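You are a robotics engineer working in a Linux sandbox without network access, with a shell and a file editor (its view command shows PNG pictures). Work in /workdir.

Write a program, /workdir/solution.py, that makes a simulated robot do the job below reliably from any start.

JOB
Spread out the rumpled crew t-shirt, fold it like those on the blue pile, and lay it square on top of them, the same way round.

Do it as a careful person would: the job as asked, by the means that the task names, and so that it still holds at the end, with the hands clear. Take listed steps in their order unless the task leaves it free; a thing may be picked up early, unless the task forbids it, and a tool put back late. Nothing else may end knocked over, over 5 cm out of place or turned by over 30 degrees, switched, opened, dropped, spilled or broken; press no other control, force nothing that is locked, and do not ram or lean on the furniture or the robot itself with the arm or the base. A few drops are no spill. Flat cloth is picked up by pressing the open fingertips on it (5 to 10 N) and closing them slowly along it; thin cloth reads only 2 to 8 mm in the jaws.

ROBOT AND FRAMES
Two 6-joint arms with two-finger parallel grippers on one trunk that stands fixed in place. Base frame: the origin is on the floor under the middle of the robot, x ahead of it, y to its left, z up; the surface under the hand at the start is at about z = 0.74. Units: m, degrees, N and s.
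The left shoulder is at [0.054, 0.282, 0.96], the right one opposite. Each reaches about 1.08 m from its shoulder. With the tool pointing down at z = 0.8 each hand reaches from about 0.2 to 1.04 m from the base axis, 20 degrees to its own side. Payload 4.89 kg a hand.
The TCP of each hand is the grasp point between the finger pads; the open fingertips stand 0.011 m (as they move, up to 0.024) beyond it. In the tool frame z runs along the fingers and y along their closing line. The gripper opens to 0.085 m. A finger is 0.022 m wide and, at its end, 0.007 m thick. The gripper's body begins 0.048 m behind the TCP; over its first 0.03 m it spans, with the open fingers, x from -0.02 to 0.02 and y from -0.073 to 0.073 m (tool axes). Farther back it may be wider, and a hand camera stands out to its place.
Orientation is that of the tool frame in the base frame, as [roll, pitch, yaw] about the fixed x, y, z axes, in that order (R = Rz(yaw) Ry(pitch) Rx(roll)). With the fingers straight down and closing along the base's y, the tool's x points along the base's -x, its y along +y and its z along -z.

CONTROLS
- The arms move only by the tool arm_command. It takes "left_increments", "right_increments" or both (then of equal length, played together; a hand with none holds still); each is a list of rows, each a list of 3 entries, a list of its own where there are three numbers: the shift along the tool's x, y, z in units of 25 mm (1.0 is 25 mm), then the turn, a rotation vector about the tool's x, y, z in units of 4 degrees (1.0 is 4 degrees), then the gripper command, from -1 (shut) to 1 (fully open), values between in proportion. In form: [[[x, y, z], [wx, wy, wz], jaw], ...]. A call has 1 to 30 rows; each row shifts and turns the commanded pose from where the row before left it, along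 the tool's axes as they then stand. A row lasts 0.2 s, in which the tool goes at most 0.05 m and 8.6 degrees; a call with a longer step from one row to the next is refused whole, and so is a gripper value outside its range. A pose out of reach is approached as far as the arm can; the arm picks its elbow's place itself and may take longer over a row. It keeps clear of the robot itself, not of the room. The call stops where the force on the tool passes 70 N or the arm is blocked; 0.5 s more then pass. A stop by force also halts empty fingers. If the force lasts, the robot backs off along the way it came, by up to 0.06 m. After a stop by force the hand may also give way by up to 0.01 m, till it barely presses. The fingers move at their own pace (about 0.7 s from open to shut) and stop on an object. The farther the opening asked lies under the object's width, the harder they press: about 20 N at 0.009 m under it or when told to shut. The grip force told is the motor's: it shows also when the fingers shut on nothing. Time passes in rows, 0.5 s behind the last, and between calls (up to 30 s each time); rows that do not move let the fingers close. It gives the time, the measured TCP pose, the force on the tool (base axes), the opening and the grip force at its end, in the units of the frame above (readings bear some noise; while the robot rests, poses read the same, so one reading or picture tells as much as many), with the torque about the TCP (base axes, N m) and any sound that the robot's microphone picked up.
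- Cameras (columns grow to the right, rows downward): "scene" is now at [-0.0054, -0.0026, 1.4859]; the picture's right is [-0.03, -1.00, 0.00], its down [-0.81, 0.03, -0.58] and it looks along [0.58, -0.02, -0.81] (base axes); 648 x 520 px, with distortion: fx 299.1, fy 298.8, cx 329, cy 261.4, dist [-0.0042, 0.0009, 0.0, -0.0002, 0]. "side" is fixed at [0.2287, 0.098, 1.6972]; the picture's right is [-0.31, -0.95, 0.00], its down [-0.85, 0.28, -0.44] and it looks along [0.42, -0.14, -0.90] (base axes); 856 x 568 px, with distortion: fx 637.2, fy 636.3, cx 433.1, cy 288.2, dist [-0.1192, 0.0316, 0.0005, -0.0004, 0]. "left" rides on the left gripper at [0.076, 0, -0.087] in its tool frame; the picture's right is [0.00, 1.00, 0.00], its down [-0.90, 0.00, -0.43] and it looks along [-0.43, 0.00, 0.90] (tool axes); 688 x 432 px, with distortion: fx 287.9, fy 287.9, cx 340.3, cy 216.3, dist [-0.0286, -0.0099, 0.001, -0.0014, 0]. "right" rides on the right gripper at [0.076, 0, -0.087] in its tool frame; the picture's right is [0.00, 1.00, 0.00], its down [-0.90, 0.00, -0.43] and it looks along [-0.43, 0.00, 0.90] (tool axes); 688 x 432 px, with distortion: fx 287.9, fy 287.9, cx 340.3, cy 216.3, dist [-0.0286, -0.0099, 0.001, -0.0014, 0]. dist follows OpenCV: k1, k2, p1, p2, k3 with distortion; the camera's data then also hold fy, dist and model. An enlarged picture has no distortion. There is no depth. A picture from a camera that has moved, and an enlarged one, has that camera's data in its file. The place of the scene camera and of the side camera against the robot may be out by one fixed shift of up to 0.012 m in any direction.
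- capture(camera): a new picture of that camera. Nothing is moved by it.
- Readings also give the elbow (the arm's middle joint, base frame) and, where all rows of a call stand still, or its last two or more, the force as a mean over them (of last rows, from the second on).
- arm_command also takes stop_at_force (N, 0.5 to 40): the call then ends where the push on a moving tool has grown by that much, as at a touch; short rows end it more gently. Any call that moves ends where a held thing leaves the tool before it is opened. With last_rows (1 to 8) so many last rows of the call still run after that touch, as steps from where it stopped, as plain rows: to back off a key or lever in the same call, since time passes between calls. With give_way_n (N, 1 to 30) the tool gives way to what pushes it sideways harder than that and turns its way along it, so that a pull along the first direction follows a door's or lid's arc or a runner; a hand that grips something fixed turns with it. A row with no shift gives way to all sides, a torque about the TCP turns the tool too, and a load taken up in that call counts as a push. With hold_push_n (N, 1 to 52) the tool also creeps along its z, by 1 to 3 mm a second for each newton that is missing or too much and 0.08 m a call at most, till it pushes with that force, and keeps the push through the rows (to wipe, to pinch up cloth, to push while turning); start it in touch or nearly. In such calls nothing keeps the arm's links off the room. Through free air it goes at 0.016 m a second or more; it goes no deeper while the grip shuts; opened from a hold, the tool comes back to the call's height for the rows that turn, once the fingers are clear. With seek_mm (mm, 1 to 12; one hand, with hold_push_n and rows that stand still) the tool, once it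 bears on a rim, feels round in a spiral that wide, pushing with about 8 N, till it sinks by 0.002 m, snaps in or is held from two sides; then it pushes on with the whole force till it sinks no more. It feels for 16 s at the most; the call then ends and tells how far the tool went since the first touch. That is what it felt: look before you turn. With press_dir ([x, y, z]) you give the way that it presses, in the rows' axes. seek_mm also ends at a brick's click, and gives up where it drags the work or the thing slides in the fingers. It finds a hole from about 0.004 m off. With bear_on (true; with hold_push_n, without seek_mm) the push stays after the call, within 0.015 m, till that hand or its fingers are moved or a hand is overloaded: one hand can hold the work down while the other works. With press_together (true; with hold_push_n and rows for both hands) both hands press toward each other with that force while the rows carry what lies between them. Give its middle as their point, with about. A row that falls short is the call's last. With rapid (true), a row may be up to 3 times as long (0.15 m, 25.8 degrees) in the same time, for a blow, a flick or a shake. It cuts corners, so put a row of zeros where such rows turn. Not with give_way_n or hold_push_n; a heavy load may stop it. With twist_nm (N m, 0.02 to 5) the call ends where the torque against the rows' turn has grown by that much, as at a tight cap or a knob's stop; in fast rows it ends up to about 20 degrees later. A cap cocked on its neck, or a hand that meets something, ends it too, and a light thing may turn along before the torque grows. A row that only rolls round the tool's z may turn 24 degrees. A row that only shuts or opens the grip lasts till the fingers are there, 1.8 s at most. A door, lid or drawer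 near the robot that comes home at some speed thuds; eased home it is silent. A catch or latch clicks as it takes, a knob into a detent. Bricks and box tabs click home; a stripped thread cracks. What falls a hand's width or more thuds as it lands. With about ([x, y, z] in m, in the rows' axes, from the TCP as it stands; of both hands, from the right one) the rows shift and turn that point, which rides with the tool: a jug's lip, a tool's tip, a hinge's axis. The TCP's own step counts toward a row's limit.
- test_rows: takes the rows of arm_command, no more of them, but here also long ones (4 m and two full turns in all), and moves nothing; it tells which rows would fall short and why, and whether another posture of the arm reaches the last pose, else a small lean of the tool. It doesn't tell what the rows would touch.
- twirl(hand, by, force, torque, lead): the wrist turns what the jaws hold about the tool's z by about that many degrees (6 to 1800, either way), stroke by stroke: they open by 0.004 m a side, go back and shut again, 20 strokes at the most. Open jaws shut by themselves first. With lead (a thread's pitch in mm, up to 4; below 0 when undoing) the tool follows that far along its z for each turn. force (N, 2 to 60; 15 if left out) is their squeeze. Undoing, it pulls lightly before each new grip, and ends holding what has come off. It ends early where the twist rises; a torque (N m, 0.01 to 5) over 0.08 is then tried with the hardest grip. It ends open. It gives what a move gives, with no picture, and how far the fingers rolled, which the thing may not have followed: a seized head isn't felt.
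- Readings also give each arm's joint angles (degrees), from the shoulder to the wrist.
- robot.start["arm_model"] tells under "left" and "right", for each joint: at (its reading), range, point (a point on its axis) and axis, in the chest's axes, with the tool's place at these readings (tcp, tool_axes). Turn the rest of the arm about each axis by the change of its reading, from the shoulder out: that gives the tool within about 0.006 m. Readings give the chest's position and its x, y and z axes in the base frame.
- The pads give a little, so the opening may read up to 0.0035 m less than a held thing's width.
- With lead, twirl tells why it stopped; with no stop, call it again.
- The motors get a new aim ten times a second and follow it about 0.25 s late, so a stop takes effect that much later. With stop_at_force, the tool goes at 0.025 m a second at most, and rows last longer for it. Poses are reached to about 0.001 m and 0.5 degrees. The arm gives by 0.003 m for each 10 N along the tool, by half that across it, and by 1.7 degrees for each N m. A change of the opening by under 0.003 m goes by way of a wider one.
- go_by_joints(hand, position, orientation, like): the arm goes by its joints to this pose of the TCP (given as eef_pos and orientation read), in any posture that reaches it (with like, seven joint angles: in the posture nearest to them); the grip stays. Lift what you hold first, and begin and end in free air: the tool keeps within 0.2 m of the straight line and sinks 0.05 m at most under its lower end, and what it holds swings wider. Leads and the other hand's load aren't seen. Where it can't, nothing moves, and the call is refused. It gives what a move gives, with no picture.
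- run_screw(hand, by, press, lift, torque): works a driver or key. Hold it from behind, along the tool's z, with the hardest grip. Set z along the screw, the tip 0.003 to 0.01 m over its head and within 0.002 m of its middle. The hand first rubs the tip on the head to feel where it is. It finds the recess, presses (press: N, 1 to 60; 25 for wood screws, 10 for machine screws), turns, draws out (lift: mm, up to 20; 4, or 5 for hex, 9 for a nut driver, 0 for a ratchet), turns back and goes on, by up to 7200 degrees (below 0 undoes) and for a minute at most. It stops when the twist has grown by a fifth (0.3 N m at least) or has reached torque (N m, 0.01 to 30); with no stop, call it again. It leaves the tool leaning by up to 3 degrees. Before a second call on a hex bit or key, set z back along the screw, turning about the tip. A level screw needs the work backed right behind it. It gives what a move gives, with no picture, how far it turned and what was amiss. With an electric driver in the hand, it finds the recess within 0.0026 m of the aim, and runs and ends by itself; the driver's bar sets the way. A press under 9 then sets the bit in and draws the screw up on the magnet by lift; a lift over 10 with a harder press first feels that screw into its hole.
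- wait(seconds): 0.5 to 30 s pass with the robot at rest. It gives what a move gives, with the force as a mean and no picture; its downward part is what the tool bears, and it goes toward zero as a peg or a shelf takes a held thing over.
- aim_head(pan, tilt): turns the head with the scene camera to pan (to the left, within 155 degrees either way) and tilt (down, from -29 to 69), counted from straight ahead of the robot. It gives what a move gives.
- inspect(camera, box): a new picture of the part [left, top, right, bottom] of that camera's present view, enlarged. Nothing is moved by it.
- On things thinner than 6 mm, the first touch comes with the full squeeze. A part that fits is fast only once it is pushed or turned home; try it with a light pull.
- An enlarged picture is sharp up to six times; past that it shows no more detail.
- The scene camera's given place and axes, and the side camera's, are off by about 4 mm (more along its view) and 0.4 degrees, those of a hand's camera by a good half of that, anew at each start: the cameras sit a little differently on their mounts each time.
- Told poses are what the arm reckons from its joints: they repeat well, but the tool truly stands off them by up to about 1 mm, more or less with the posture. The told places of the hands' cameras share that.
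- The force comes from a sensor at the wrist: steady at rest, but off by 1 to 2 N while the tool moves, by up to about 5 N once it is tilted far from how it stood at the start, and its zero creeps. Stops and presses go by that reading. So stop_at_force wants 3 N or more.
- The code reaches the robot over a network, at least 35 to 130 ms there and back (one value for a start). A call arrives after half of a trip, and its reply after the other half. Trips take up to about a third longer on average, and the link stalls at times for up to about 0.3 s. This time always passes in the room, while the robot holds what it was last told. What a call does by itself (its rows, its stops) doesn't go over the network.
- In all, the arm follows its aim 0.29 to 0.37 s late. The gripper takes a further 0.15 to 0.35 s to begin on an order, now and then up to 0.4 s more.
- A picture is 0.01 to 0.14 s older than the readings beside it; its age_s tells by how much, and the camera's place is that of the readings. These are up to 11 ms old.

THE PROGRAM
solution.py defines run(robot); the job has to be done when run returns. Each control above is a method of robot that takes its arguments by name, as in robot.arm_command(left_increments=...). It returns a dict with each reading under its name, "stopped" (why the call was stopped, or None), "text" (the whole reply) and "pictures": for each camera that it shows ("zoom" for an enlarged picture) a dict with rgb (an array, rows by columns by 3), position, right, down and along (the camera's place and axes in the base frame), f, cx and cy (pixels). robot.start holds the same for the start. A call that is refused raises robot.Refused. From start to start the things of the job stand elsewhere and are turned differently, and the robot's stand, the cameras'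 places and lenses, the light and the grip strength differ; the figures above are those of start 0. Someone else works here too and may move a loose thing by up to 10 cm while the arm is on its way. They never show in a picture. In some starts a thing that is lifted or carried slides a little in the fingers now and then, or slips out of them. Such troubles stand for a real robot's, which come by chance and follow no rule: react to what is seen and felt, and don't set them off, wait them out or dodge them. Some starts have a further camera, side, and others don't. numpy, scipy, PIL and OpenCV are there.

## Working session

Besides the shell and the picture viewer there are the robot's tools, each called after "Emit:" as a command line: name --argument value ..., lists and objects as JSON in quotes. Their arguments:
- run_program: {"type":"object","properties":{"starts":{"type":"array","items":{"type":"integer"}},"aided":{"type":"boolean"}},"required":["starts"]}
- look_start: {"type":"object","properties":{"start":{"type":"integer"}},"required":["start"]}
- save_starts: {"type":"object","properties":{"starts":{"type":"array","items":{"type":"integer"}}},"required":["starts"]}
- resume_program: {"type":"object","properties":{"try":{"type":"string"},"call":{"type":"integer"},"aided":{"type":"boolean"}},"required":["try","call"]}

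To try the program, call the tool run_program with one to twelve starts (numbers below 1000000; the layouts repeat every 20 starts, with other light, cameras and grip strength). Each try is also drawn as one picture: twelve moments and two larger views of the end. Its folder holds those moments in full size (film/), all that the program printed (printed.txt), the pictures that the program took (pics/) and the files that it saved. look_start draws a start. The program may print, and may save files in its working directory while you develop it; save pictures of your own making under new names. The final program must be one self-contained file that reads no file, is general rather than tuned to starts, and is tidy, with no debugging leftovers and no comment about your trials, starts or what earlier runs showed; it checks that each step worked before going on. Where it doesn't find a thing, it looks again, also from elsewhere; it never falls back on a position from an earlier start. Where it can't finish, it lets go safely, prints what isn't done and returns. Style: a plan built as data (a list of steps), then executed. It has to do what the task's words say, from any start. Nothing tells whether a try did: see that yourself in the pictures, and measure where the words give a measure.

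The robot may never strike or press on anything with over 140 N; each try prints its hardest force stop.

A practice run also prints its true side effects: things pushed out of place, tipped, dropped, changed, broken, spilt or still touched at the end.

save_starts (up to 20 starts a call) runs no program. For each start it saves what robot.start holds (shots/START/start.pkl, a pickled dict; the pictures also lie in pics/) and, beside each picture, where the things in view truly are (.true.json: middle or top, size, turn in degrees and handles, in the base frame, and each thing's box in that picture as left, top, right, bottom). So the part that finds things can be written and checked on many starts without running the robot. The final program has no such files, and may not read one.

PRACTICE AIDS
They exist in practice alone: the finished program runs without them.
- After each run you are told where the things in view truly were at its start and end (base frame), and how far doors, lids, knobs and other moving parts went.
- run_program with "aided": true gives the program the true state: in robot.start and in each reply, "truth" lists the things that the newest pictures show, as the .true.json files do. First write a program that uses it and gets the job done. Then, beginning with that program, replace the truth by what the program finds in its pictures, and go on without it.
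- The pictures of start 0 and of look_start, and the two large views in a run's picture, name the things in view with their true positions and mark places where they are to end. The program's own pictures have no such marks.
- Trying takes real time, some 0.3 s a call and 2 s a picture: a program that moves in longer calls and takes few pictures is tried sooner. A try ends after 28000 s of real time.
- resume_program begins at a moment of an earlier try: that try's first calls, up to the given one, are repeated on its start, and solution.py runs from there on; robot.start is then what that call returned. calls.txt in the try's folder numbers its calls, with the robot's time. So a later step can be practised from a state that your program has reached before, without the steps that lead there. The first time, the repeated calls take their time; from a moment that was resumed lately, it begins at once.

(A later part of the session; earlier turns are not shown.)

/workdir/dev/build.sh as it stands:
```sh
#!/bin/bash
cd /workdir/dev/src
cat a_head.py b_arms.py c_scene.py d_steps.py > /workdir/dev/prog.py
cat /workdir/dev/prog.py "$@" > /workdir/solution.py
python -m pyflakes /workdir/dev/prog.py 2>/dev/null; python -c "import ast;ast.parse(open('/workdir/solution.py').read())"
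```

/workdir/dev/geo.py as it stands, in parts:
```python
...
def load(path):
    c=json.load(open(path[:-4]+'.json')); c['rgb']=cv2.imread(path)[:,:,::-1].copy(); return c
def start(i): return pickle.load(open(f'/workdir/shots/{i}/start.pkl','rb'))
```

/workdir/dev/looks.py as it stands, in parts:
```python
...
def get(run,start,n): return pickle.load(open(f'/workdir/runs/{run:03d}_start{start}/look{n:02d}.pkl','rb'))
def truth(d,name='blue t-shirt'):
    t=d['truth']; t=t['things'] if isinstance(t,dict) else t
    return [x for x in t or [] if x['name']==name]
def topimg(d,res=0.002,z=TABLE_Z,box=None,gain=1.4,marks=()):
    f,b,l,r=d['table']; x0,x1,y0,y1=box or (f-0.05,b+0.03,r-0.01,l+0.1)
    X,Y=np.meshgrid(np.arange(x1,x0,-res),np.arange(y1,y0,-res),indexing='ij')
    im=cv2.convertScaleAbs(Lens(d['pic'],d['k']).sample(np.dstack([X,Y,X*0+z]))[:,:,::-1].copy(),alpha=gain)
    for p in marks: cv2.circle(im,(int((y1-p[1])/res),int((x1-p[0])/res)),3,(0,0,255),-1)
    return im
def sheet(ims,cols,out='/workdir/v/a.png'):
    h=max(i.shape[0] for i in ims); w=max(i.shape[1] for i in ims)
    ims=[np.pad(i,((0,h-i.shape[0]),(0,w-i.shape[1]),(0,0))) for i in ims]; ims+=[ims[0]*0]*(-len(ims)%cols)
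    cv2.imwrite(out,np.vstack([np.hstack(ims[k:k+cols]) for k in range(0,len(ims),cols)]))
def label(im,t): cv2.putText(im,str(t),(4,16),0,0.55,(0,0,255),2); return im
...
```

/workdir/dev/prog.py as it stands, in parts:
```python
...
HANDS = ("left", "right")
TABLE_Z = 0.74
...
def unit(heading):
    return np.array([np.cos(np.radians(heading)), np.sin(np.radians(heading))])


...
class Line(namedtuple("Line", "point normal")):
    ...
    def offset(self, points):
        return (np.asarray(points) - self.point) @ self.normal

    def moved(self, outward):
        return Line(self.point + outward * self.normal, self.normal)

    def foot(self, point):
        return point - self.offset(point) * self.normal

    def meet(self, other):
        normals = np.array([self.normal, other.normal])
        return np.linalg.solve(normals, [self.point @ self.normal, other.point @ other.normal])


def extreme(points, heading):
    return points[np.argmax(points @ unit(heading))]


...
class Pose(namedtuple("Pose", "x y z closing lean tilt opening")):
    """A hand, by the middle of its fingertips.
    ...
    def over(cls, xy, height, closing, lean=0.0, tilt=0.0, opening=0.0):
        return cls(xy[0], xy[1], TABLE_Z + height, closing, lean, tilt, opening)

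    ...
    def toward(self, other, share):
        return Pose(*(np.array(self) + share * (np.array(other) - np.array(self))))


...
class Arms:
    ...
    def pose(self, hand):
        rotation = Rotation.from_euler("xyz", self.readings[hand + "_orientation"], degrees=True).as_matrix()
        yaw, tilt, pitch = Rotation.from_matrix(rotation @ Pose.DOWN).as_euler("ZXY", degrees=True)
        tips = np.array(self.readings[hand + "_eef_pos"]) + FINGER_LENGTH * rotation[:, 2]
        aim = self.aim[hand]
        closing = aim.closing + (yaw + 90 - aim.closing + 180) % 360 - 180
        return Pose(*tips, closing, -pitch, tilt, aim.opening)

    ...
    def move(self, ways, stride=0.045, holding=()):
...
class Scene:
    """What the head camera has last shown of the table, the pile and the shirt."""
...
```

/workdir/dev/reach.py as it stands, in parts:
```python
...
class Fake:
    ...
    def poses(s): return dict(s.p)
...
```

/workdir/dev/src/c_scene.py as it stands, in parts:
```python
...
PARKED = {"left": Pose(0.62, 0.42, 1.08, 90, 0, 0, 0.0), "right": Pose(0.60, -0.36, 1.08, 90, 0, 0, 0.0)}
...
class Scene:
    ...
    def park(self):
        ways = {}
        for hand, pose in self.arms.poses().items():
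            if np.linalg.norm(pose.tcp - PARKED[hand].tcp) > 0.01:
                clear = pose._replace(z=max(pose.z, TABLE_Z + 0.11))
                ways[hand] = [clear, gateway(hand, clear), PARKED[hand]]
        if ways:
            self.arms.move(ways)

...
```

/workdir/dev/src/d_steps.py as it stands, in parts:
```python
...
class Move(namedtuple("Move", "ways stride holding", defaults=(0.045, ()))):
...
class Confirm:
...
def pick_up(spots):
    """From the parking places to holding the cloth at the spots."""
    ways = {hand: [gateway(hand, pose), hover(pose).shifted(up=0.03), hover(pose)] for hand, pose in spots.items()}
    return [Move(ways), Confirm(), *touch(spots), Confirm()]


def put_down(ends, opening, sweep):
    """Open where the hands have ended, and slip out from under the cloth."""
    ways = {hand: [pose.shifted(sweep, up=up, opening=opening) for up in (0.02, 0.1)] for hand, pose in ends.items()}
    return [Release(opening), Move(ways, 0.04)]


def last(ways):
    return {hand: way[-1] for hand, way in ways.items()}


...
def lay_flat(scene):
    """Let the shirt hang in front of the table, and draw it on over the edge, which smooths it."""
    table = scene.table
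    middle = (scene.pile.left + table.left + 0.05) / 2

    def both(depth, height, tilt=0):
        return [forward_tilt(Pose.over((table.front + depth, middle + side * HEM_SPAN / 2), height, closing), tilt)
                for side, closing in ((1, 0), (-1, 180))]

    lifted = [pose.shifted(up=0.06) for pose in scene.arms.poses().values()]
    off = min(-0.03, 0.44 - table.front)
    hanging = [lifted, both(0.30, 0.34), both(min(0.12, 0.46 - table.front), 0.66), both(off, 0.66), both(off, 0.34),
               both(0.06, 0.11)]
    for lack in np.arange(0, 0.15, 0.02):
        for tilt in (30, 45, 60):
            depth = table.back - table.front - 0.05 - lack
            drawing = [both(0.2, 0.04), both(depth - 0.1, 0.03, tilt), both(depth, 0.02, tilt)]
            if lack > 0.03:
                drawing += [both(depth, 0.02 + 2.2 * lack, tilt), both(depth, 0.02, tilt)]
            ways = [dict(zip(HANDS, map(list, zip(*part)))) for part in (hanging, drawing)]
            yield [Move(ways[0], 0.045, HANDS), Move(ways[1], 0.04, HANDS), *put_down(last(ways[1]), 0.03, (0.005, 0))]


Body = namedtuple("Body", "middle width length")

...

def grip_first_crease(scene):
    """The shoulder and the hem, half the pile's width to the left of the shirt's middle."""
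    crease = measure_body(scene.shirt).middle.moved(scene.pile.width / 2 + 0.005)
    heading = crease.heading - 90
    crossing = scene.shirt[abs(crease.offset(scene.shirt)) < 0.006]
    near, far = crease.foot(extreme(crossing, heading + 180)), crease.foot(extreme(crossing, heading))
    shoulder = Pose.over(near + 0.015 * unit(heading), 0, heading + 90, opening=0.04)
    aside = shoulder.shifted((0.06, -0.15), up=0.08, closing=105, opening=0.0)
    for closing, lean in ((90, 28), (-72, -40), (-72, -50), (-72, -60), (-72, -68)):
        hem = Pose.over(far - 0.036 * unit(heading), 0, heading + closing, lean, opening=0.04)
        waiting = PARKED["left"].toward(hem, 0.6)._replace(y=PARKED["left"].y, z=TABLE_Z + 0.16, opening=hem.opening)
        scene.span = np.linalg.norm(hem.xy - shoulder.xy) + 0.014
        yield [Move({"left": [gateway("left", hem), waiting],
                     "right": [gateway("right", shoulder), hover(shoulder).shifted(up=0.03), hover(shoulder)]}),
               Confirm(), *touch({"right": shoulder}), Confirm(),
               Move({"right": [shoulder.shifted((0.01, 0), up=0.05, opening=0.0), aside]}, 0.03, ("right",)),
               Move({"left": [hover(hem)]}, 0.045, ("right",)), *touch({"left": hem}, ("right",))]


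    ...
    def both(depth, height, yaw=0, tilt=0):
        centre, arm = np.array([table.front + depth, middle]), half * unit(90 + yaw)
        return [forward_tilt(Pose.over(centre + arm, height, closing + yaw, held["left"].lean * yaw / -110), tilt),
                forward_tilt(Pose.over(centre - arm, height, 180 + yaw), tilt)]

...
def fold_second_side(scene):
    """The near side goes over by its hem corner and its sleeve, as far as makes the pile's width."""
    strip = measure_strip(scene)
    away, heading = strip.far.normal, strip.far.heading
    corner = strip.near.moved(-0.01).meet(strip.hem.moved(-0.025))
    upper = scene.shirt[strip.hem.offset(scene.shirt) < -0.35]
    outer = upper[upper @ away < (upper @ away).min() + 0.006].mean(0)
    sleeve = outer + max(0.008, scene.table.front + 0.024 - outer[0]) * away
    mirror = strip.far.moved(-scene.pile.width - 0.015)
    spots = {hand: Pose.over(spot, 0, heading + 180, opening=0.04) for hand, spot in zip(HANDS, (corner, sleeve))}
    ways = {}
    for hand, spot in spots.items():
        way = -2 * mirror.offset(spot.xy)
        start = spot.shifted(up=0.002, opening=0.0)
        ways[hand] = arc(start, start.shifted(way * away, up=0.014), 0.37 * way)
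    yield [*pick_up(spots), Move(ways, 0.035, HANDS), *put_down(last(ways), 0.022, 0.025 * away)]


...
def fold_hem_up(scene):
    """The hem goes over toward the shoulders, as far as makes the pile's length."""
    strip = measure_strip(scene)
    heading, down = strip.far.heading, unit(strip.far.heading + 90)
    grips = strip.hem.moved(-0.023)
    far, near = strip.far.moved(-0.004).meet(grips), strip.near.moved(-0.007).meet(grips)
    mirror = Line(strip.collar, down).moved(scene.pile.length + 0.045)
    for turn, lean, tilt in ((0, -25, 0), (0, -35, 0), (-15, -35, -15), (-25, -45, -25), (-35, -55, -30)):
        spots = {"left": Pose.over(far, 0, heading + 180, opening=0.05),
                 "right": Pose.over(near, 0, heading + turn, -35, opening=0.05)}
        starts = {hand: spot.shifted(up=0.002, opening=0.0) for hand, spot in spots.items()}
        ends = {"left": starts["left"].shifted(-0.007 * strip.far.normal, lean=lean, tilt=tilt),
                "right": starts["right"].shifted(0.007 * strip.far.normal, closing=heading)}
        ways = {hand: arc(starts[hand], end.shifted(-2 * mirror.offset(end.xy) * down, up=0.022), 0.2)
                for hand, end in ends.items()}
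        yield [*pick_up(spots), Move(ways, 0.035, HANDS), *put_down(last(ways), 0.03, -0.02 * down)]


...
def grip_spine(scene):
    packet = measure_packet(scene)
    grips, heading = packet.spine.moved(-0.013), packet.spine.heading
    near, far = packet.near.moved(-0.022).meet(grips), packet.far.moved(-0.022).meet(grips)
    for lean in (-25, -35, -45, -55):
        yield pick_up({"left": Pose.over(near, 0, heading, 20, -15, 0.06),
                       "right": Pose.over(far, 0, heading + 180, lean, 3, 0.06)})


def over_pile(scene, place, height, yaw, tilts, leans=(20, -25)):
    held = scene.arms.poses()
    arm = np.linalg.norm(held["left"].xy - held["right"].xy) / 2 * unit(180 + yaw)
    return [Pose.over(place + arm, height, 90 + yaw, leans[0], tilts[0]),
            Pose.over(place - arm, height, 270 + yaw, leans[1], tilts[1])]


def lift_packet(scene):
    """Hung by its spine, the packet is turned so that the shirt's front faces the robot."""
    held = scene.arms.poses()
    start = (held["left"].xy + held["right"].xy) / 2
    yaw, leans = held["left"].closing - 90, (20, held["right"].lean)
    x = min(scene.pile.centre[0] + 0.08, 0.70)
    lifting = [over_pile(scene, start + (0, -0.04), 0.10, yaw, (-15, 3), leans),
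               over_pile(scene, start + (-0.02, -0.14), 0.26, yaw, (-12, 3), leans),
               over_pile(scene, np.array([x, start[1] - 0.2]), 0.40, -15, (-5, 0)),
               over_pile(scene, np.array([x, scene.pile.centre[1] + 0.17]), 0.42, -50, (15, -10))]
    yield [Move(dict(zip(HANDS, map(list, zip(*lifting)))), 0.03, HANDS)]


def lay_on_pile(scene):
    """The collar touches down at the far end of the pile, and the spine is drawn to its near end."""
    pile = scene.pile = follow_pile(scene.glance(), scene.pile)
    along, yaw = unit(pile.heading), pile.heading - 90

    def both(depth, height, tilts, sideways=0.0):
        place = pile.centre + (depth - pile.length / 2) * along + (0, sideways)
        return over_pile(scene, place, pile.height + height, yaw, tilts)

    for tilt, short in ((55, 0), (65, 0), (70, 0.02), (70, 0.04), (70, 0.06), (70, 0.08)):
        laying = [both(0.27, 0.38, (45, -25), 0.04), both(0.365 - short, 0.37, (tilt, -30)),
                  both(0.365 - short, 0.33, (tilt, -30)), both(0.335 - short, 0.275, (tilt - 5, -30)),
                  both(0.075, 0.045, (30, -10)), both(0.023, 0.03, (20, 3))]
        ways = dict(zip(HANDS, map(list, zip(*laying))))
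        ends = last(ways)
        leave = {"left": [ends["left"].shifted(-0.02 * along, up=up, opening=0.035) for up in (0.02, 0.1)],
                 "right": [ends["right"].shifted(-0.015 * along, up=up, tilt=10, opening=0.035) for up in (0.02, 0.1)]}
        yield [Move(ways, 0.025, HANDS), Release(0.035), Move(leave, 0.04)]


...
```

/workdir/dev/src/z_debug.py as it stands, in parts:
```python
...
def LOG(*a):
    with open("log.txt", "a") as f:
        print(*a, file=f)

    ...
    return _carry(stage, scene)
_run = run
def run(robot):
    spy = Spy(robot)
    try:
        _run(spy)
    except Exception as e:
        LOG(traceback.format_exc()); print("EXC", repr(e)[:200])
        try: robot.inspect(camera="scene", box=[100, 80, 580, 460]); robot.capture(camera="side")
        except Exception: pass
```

View /workdir/v/a.png

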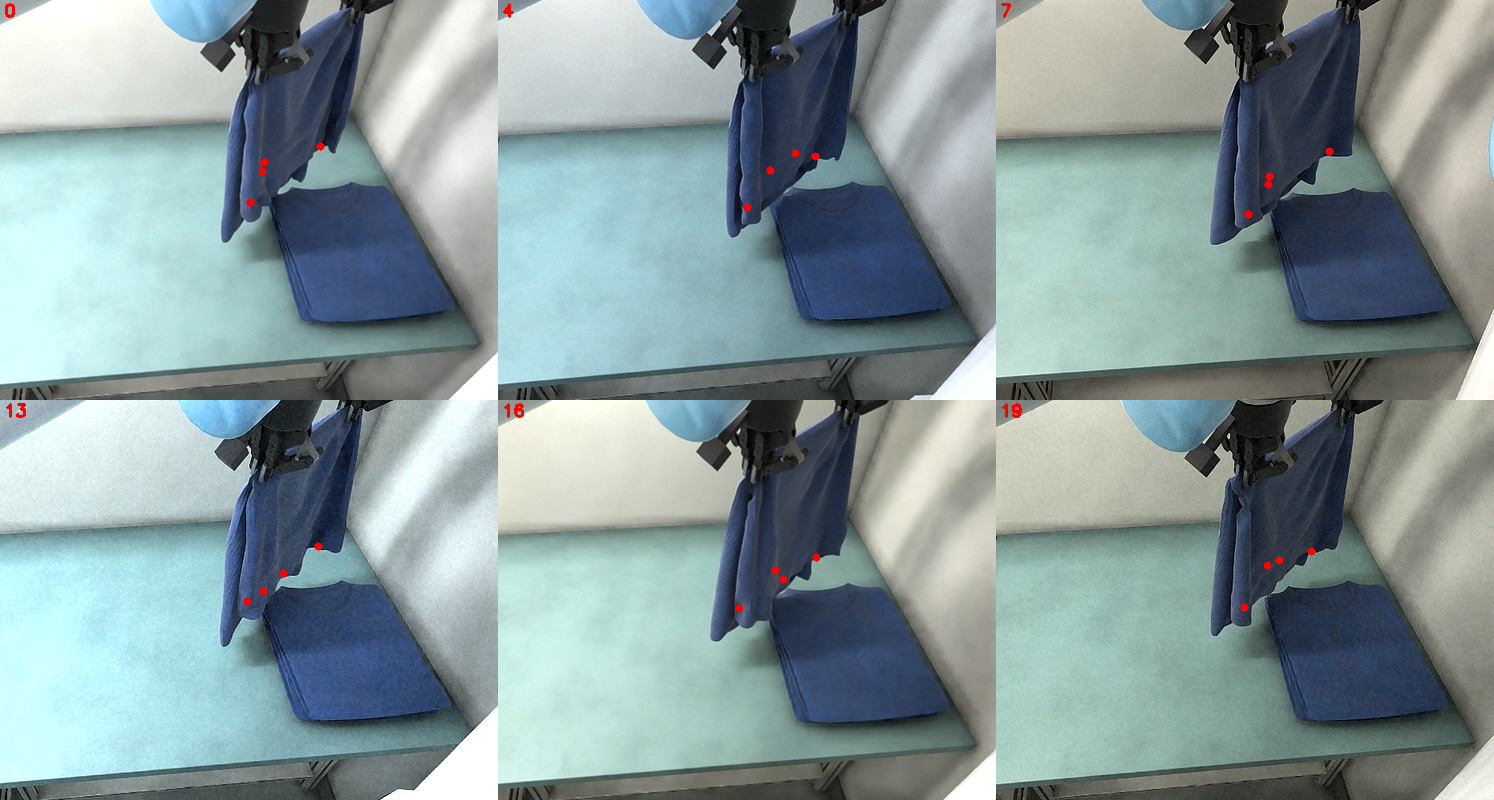

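```bash
cd /workdir/dev; python - <<'E'
from looks import *
ims=[]
for n in (4,7,10,13):
    d=get(16,3,n); ims.append(label(topimg(d,0.0015,0.745,None,1.5,truth(d)[0]['own_corners']),n))
sheet(ims,2)
E
grep -v glance ../runs/016_start3/log.txt | sed -n '12,48p' | cut -c1-150; grep -c . ../runs/016_start1/log.txt; grep -h "test:" ../runs/016_start{1,7,8}/log.txt | cut -c1-200
```

```text
== lay_flat from call 21
22    test: left hand would fall short: row 9, 10, 11 (row 9: joint 3 at its end (1 is at the shoulder); short by 0.049 m and 0.0 degrees; no clear po
23    test: left hand would fall short: row 9, 10, 11 (row 9: joint 3 at its end (1 is at the shoulder); short by 0.012 m and 0.0 degrees; no clear po
24    test: right hand would fall short: row 9, 10, 11 (row 9: joint 3 at its end (1 is at the shoulder); short by 0.039 m and 0.0 degrees; no clear p
25    test: left hand would fall short: row 9, 10, 11 (row 9: joint 3 at its end (1 is at the shoulder); short by 0.029 m and 0.0 degrees; no clear po
26    test: right hand would fall short: row 9, 10, 11 (row 9: joint 3 at its end (1 is at the shoulder); short by 0.032 m and 0.0 degrees; no clear p
27    test: right hand would fall short: row 9, 10, 11 (row 9: joint 3 at its end (1 is at the shoulder); short by 0.019 m and 0.0 degrees; no clear p
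28    test: left hand would fall short: row 9, 10, 11, 12, 13 (row 9: joint 3 at its end (1 is at the shoulder); short by 0.008 m and 0.0 degrees; no 
29    test: right hand would fall short: row 9, 10, 11, 12, 13 (row 9: joint 3 at its end (1 is at the shoulder); short by 0.012 m and 0.0 degrees; no
31 [36.8|368] n=30 L [0.459 0.287 1.06 ] F=[-0.1 -0.4 -0.8] w=4.4 R [ 0.459 -0.125  1.06 ] F=[ 0.2  0.5 -0.8] w=5.3 
32 [38.6|401] n=5 L [0.562 0.286 0.873] F=[ 0.  -0.1 -0.6] w=4.4 R [ 0.56  -0.123  0.873] F=[-0.5 -0.4 -0.9] w=5.3 
33 [43.7|518] n=21 L [1.086 0.285 0.804] F=[ 2.1 -3.6 -1.8] w=3.9 R [ 1.085 -0.122  0.802] F=[ 1.5 -2.4 -1.5] w=4.8 
34 [45.4|540] n=1 L [1.085 0.285 0.803] F=[ 2.  -3.3 -1.7] w=29.9 R [ 1.085 -0.122  0.801] F=[ 1.8 -2.5 -1.8] w=29.9 
35 [47.0|557] n=4 L [1.09  0.286 0.901] F=[ 2.3 -3.7 -2.3] w=29.9 R [ 1.09  -0.124  0.901] F=[ 1.2 -2.7 -1.9] w=29.9 
36 [51.2|568] n=16 L [0.62  0.42  1.103] F=[ 0.  -0.2 -0.4] w=0.0 R [ 0.598 -0.357  1.103] F=[ 0.3 -0.1 -0.7] w=0.0 
== grip_first_crease from call 37
38    test: left hand would fall short: row 7, 8 (row 7: joint 3 at its end (1 is at the shoulder); short by 0.007 m and 0.0 degrees; no clear posture
39    test: left hand would fall short: row 8 (row 8: joint 3 at its end (1 is at the shoulder); short by 0.018 m and 0.0 degrees; no clear posture re
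41 [56.2|576] n=18 L [0.907 0.409 0.92 ] F=[-0.4 -0.5  0.3] w=40.0 R [0.567 0.217 0.838] F=[ 0.3 -0.2 -0.2] w=40.0 
43 [57.6|584] n=2 L [0.907 0.409 0.92 ] F=[ 0.3 -0.5  0.5] w=40.0 R [0.567 0.216 0.774] F=[ 0.1 -0.5  0.1] w=40.0 
44 [59.4|608] n=5 L [0.906 0.409 0.92 ] F=[ 0.2 -0.6  0.2] w=40.0 R [0.568 0.216 0.765] F=[-0.9 -1.5  5.7] w=40.0 
45 [62.6|662] n=2 L [0.906 0.409 0.92 ] F=[ 0.2 -0.5  0.3] w=40.0 R [0.568 0.216 0.766] F=[ 1.1 -1.4  5.4] w=3.7 
47 [65.3|711] n=8 L [0.907 0.408 0.92 ] F=[ 0.3 -0.5 -0.2] w=40.0 R [0.626 0.066 0.841] F=[-0.2  0.  -0.2] w=3.2 
48 [67.9|760] n=9 L [1.054 0.204 0.815] F=[ 1.5 -2.8 -2. ] w=40.0 R [0.626 0.066 0.84 ] F=[ 0.4 -0.4 -0.3] w=3.2 
49 [69.1|787] n=2 L [1.08  0.212 0.769] F=[-0.5 -3.2  4.6] w=40.5 R [0.626 0.066 0.84 ] F=[ 0.2 -0.4 -0.3] w=3.2 
50 [70.9|833] n=5 L [1.081 0.212 0.769] F=[-0.9 -2.9  5.2] w=40.5 R [0.626 0.066 0.84 ] F=[ 0.5 -0.5 -0.6] w=3.2 
51 [76.9|970] n=2 L [1.081 0.212 0.77 ] F=[ 2.  -3.4  6.3] w=5.3 R [0.626 0.066 0.84 ] F=[ 0.8 -1.1 -0.6] w=3.2 
== turn_over from call 51
52    test: left hand would fall short: row 12 (row 12: joint 3 at its end (1 is at the shoulder); short by 0.011 m and 0.0 degrees; no clear posture 
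54 [82.8|1092] n=24 L [0.496 0.336 1.244] F=[-0.1 -0.4 -0.9] w=2.3 R [ 0.492 -0.212  1.242] F=[ 0.   0.  -0.8] w=3.2 
55 [88.7|1221] n=25 L [0.944 0.338 0.78 ] F=[ 0.1 -1.1 -0.4] w=2.3 R [ 0.946 -0.212  0.781] F=[-0.2 -0.8 -0.7] w=3.2 
56 [90.3|1254] n=1 L [0.944 0.338 0.78 ] F=[ 0.6 -1.  -0.8] w=25.3 R [ 0.946 -0.212  0.781] F=[ 0.6 -0.8 -0.3] w=25.3 
57 [91.9|1276] n=4 L [0.964 0.336 0.879] F=[ 0.4 -1.2 -1.2] w=25.3 R [ 0.963 -0.211  0.879] F=[ 0.4  0.  -0.6] w=25.3 
58 [95.5|1280] n=14 L [0.621 0.419 1.104] F=[-0.2 -0.1 -0.6] w=0.0 R [ 0.601 -0.36   1.103] F=[ 0.9 -0.5 -0.7] w=0.0 
== fold_second_side from call 59
61 [99.3|1288] n=13 L [0.52  0.308 0.838] F=[ 0.   0.1 -0.3] w=39.6 R [ 0.524 -0.156  0.837] F=[ 0.4 -0.1 -0.7] w=40.5 
63 [100.7|1297] n=2 L [0.52  0.309 0.775] F=[-0.2  0.  -0.2] w=39.6 R [ 0.525 -0.154  0.774] F=[-0.6 -0.6  0.1] w=40.5 
84
61    test: left hand would fall short: row 17, 18 (row 17: joint 3 at its end (1 is at the shoulder); short by 0.029 m and 0.0 degrees; no clear posture reaches the last pose from here; it does with 
61    test: left hand would fall short: row 18 (row 18: joint 3 at its end (1 is at the shoulder); short by 0.03 m and 0.0 degrees; no clear posture reaches the last pose from here; it does with the t
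```

View /workdir/v/a.png

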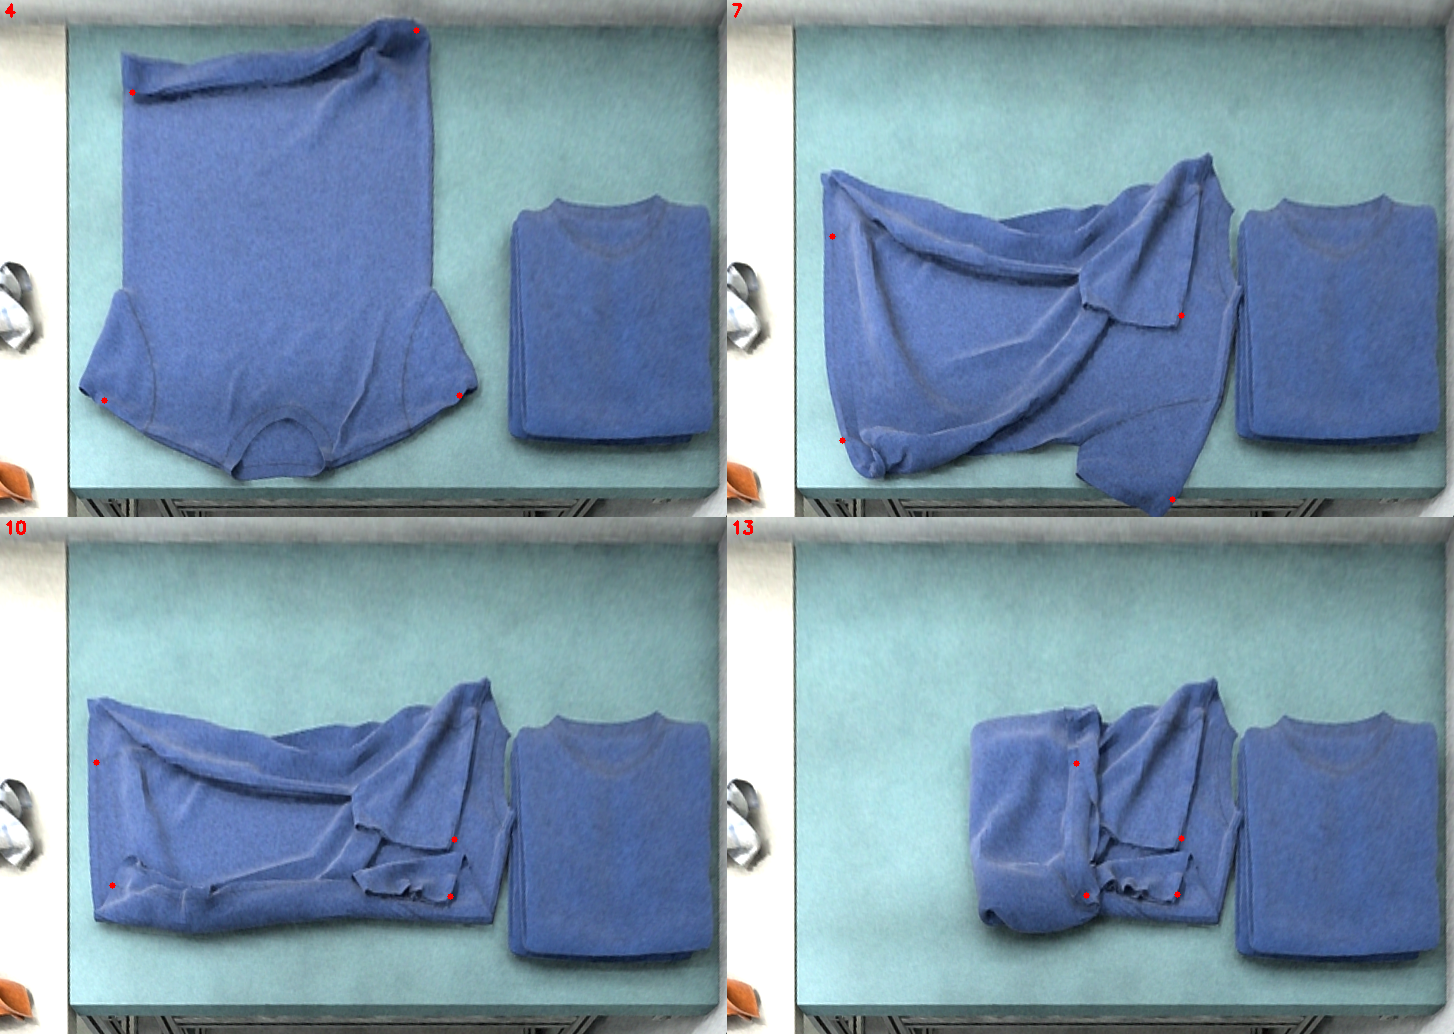

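```bash
cd /workdir/dev; python - <<'E'
s=open('src/d_steps.py').read()
i=s.index("    for lack in np.arange(0, 0.15"); j=s.index('Body = namedtuple')
s=s[:i]+'''    for tilt, lack in ((30, 0), (30, 0.02), (30, 0.04), (45, 0.04), (45, 0.055), (55, 0.055), (60, 0.075)):
        depth = table.back - table.front - 0.05 - lack
        drawing = [both(0.2, 0.04), both(depth - 0.1, 0.03, tilt), both(depth, 0.02, tilt)]
        ways = [dict(zip(HANDS, map(list, zip(*part)))) for part in (hanging, drawing)]
        yield [Move(ways[0], 0.045, HANDS), Move(ways[1], 0.04, HANDS), *put_down(last(ways[1]), 0.03, (0.005, 0))]


'''+s[j:]
s=s.replace('''def grip_first_crease(scene):''','''TAPER_FAR = 0.02
TAPER_NEAR = 0.0
INSET = 0.045
SPAN_CHANGE = 0.0
HALF_EXTRA = 0.02


def grip_first_crease(scene):''')
s=s.replace('''    crossing = scene.shirt[abs(crease.offset(scene.shirt)) < 0.006]
    near, far = crease.foot(extreme(crossing, heading + 180)), crease.foot(extreme(crossing, heading))
    shoulder = Pose.over(near + 0.015 * unit(heading), 0, heading + 90, opening=0.04)
''','''    near, far = (line.foot(extreme(scene.shirt[abs(line.offset(scene.shirt)) < 0.006], way))
                 for line, way in ((crease, heading + 180), (crease.moved(-TAPER_FAR), heading)))
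    shoulder = Pose.over(near + max(0.015, scene.table.front + 0.014 - near[0]) * unit(heading), 0, heading + 90,
                         opening=0.04)
''')
s=s.replace('''        way = -2 * mirror.offset(spot.xy)
''','''        share = 1 + strip.hem.offset(spot.xy) / -strip.hem.offset(strip.collar)
        way = -2 * mirror.moved(share * (TAPER_FAR + TAPER_NEAR)).offset(spot.xy)
''')
s=s.replace("moved(scene.pile.length + 0.045)","moved(scene.pile.length + HALF_EXTRA)")
s=s.replace('''    near, far = packet.near.moved(-0.022).meet(grips), packet.far.moved(-0.022).meet(grips)
    for lean in (-25, -35, -45, -55):
        yield pick_up({"left": Pose.over(near, 0, heading, 20, -15, 0.06),
                       "right": Pose.over(far, 0, heading + 180, lean, 3, 0.06)})
''','''    near, far = packet.near.moved(-INSET).meet(grips), packet.far.moved(-INSET).meet(grips)
    inward = np.degrees((INSET - 0.022) / 0.265)
    for lean in (-25, -35, -45, -55):
        yield pick_up({"left": Pose.over(near, 0, heading, 20 + inward, -15, 0.06),
                       "right": Pose.over(far, 0, heading + 180, lean + inward, 3, 0.06)})
''')
s=s.replace('''def over_pile(scene, place, height, yaw, tilts, leans=(20, -25)):
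    held = scene.arms.poses()
    arm = np.linalg.norm(held["left"].xy - held["right"].xy) / 2 * unit(180 + yaw)
    return [Pose.over(place + arm, height, 90 + yaw, leans[0], tilts[0]),
            Pose.over(place - arm, height, 270 + yaw, leans[1], tilts[1])]
''','''def over_pile(scene, place, height, yaw, tilts, leaning=0):
    held = scene.arms.poses()
    arm = scene.span / 2 * unit(180 + yaw)
    return [Pose.over(place + arm, height, 90 + yaw, held["left"].lean + leaning, tilts[0]),
            Pose.over(place - arm, height, 270 + yaw, held["right"].lean, tilts[1])]
''')
s=s.replace('''    yaw, leans = held["left"].closing - 90, (20, held["right"].lean)
''','''    yaw = held["left"].closing - 90
    scene.span = np.linalg.norm(held["left"].xy - held["right"].xy) + SPAN_CHANGE
''').replace("(-15, 3), leans)","(-15, 3))").replace("(-12, 3), leans)","(-12, 3))")
s=s.replace("so that the shirt's front faces the robot","so that its hem half faces the robot")
i=s.index("    def both(depth, height, tilts, sideways"); j=s.index("        ways = dict(zip(HANDS, map(list, zip(*laying))))\n        ends")
s=s[:i]+'''    def both(depth, height, tilts, sideways=0.0, leaning=0):
        place = pile.centre + (depth - pile.length / 2) * along + (0, 0.004 + sideways)
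        return over_pile(scene, place, pile.height + height, yaw, tilts, leaning)

    for tilt, leaning, aside in ((55, 0, 0), (65, 5, 0), (80, 12, 0), (80, 12, 0.025), (80, 12, 0.05),
                                 (80, 12, 0.075), (80, 12, 0.1), (80, 12, 0.125)):
        laying = [both(0.27, 0.38, (tilt - 10, -25), 0.04 + aside, leaning),
                  both(0.365, 0.37, (tilt, -30), aside, leaning), both(0.365, 0.33, (tilt, -30), aside, leaning),
                  both(0.335, 0.275, (tilt - 5, -30), 0.5 * aside, leaning), both(0.27, 0.217, (tilt - 12, -25), 0, leaning),
                  both(0.075, 0.045, (30, -10)), both(0.023, 0.03, (20, 3))]
'''+s[j:]
open('src/d_steps.py','w').write(s)
s=open('src/z_debug.py').read()
s=s.replace('''    try:
        _run(spy)
''','''    try:
        VARIANT(robot)
        _run(spy)
        final_look()
''').replace('''_run = run
''','''_run = run
_scenes = []
_survey = Scene.survey
def survey(self):
    _scenes.append(self); _survey(self)
Scene.survey = survey
def VARIANT(robot): pass
def final_look():
    sc = _scenes[-1]; out = []
    c = sc.pile.centre
    for p in (Pose.over((c[0] + 0.06, c[1] - 0.06), 0.24, 90, -25.5), Pose.over((c[0] + 0.06, c[1] + 0.14), 0.24, 90, -25.5)):
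        sc.arms.move({"right": [p]})
        rep = sc.robot.capture(camera="right"); out.append((rep["pictures"]["right"], rep.get("truth")))
    pickle.dump(out, open("final.pkl", "wb"))
''')
open('src/z_debug.py','w').write(s)
import pickle,glob,json
C={}
for i in range(20):
    f=sorted(glob.glob(f'/workdir/shots/{i}/pics/*scene.true.json'))[0]; t=json.load(open(f)); t=t['things'] if isinstance(t,dict) else t
    C[i]=[x for x in t if x['name']=='blue t-shirt'][0]['centre'][:2]
open('src/centres.py','w').write('\n_CENTRES = '+repr(C)+'''
def layout(robot):
    t = robot.start["truth"]; t = t["things"] if isinstance(t, dict) else t
    c = np.array([x for x in t if x["name"] == "blue t-shirt"][0]["centre"][:2])
    return min(_CENTRES, key=lambda i: np.linalg.norm(c - _CENTRES[i]))
''')
print(C)
E
cat > src/v1.py <<'E'
def VARIANT(robot):
    v = {0: (0.022, 0, 0, 0), 1: (0.045, 0, 0, 0), 4: (0.065, 0, 0, 0), 5: (0.022, 0.02, 0, 0), 6: (0.045, 0.02, 0, 0), 9: (0.065, 0.02, 0, 0),
         10: (0.022, 0.03, 0.015, 0), 11: (0.045, 0.03, 0.015, 0), 14: (0.010, 0.02, 0, 0), 16: (0.045, 0.02, 0, -0.02), 17: (0.045, 0.02, 0, 0.008),
         3: (0.035, 0.02, 0, 0)}[layout(robot)]
    globals().update(zip(("INSET", "TAPER_FAR", "TAPER_NEAR", "SPAN_CHANGE"), v)); LOG("variant", v)
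E
./build.sh z_debug.py centres.py v1.py; python reach.py 0,0 0.1,0 0.2,0 | grep -v grip_
```

```text
{0: [0.482, 0.02], 1: [0.559, 0.045], 2: [0.54, -0.017], 3: [0.692, 0.03], 4: [0.535, 0.015], 5: [0.573, 0.028], 6: [0.556, 0.035], 7: [0.631, 0.059], 8: [0.629, -0.023], 9: [0.532, 0.036], 10: [0.555, 0.019], 11: [0.533, 0.03], 12: [0.579, -0.073], 13: [0.529, -0.073], 14: [0.55, 0.037], 15: [0.627, 0.008], 16: [0.513, 0.057], 17: [0.524, 0.002], 18: [0.553, -0.003], 19: [0.555, 0.013]}
stand 0.0 0.0
   lay_flat option 0 l [ 0.95  0.29  0.86  0.    0.   30.  ] r [  0.95  -0.12   0.86 180.     0.   -30.  ]
   turn_over option 0 l [  0.83   0.39   0.85 180.     0.     0.  ] r [  0.83  -0.21   0.85 180.     0.     0.  ]
   fold_second_side option 0 l [  0.67   0.4    0.86 178.82   0.     0.  ] r [  0.75  -0.09   0.86 178.82   0.     0.  ]
   fold_hem_up option 0 l [  0.8   -0.14   0.86 179.58 -25.     0.  ] r [  0.56  -0.15   0.86  -0.42 -35.     0.  ]
   lift_packet option 0 l [ 0.55 -0.18  1.16 40.   24.97 15.  ] r [  0.67  -0.32   1.16 220.   -20.03 -10.  ]
   lay_on_pile option 0 l [ 0.35 -0.32  0.91 -0.32 24.97 20.  ] r [  0.36  -0.51   0.91 179.68 -20.03  10.  ]
stand 0.1 0.0
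   lay_flat option 0 l [ 1.05  0.29  0.86  0.    0.   30.  ] r [  1.05  -0.12   0.86 180.     0.   -30.  ]
   turn_over option 0 l [  0.93   0.39   0.85 180.     0.     0.  ] r [  0.93  -0.21   0.85 180.     0.     0.  ]
   fold_second_side option 0 l [  0.77   0.4    0.86 178.81   0.     0.  ] r [  0.85  -0.09   0.86 178.81   0.     0.  ]
   fold_hem_up option 2 l [  0.9   -0.14   0.86 179.55 -35.   -15.  ] r [  0.66  -0.15   0.86  -0.45 -35.     0.  ]
   lift_packet option 0 l [ 0.64 -0.18  1.16 40.   24.97 15.  ] r [  0.76  -0.32   1.16 220.   -20.03 -10.  ]
   lay_on_pile option 0 l [ 0.45 -0.32  0.91 -0.32 24.97 20.  ] r [  0.46  -0.5    0.91 179.68 -20.03  10.  ]
stand 0.2 0.0
   lay_flat option 5 l [ 1.09  0.29  0.88  0.    0.   55.  ] r [  1.09  -0.12   0.88 180.     0.   -55.  ]
   turn_over option 1 l [  0.97   0.36   0.86 180.     0.   -15.  ] r [  0.97  -0.21   0.86 180.     0.   -15.  ]
   fold_second_side option 0 l [  0.81   0.4    0.86 178.79   0.     0.  ] r [  0.83  -0.09   0.86 178.79   0.     0.  ]
   fold_hem_up option 3 l [  0.94  -0.14   0.86 179.56 -45.   -25.  ] r [  0.7   -0.15   0.86  -0.44 -35.     0.  ]
   lift_packet option 0 l [ 0.64 -0.18  1.16 40.   24.97 15.  ] r [  0.76  -0.32   1.16 220.   -20.03 -10.  ]
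   lay_on_pile option 5 l [ 0.55 -0.33  0.91 -0.32 24.97 20.  ] r [  0.56  -0.5    0.91 179.68 -20.03  10.  ]
```

```bash
cd /workdir/dev; python - <<'E'
s=open('src/d_steps.py').read()
s=s.replace("for up in (0.02, 0.1)] for hand, pose in ends.items()}","for up in (0.02, 0.06)] for hand, pose in ends.items()}")
open('src/d_steps.py','w').write(s)
s=open('src/c_scene.py').read()
s=s.replace("clear = pose._replace(z=max(pose.z, TABLE_Z + 0.11))","clear = pose.toward(PARKED[hand], 0.04)._replace(z=max(pose.z, TABLE_Z + 0.12), opening=pose.opening)")
open('src/c_scene.py','w').write(s)
E
./build.sh z_debug.py centres.py v1.py; python reach.py 0.2,0 | grep -v grip_
```

```text
stand 0.2 0.0
   lay_flat option 5 l [ 1.09  0.29  0.84  0.    0.   55.  ] r [  1.09  -0.12   0.84 180.     0.   -55.  ]
   turn_over option 1 l [  0.97   0.36   0.82 180.     0.   -15.  ] r [  0.97  -0.21   0.82 180.     0.   -15.  ]
   fold_second_side option 0 l [  0.81   0.4    0.82 178.79   0.     0.  ] r [  0.83  -0.09   0.82 178.79   0.     0.  ]
   fold_hem_up option 3 l [  0.94  -0.14   0.82 179.56 -45.   -25.  ] r [  0.7   -0.15   0.82  -0.44 -35.     0.  ]
   lift_packet option 0 l [ 0.64 -0.18  1.16 40.   24.97 15.  ] r [  0.76  -0.32   1.16 220.   -20.03 -10.  ]
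   lay_on_pile option 5 l [ 0.55 -0.33  0.91 -0.32 24.97 20.  ] r [  0.56  -0.5    0.91 179.68 -20.03  10.  ]
```

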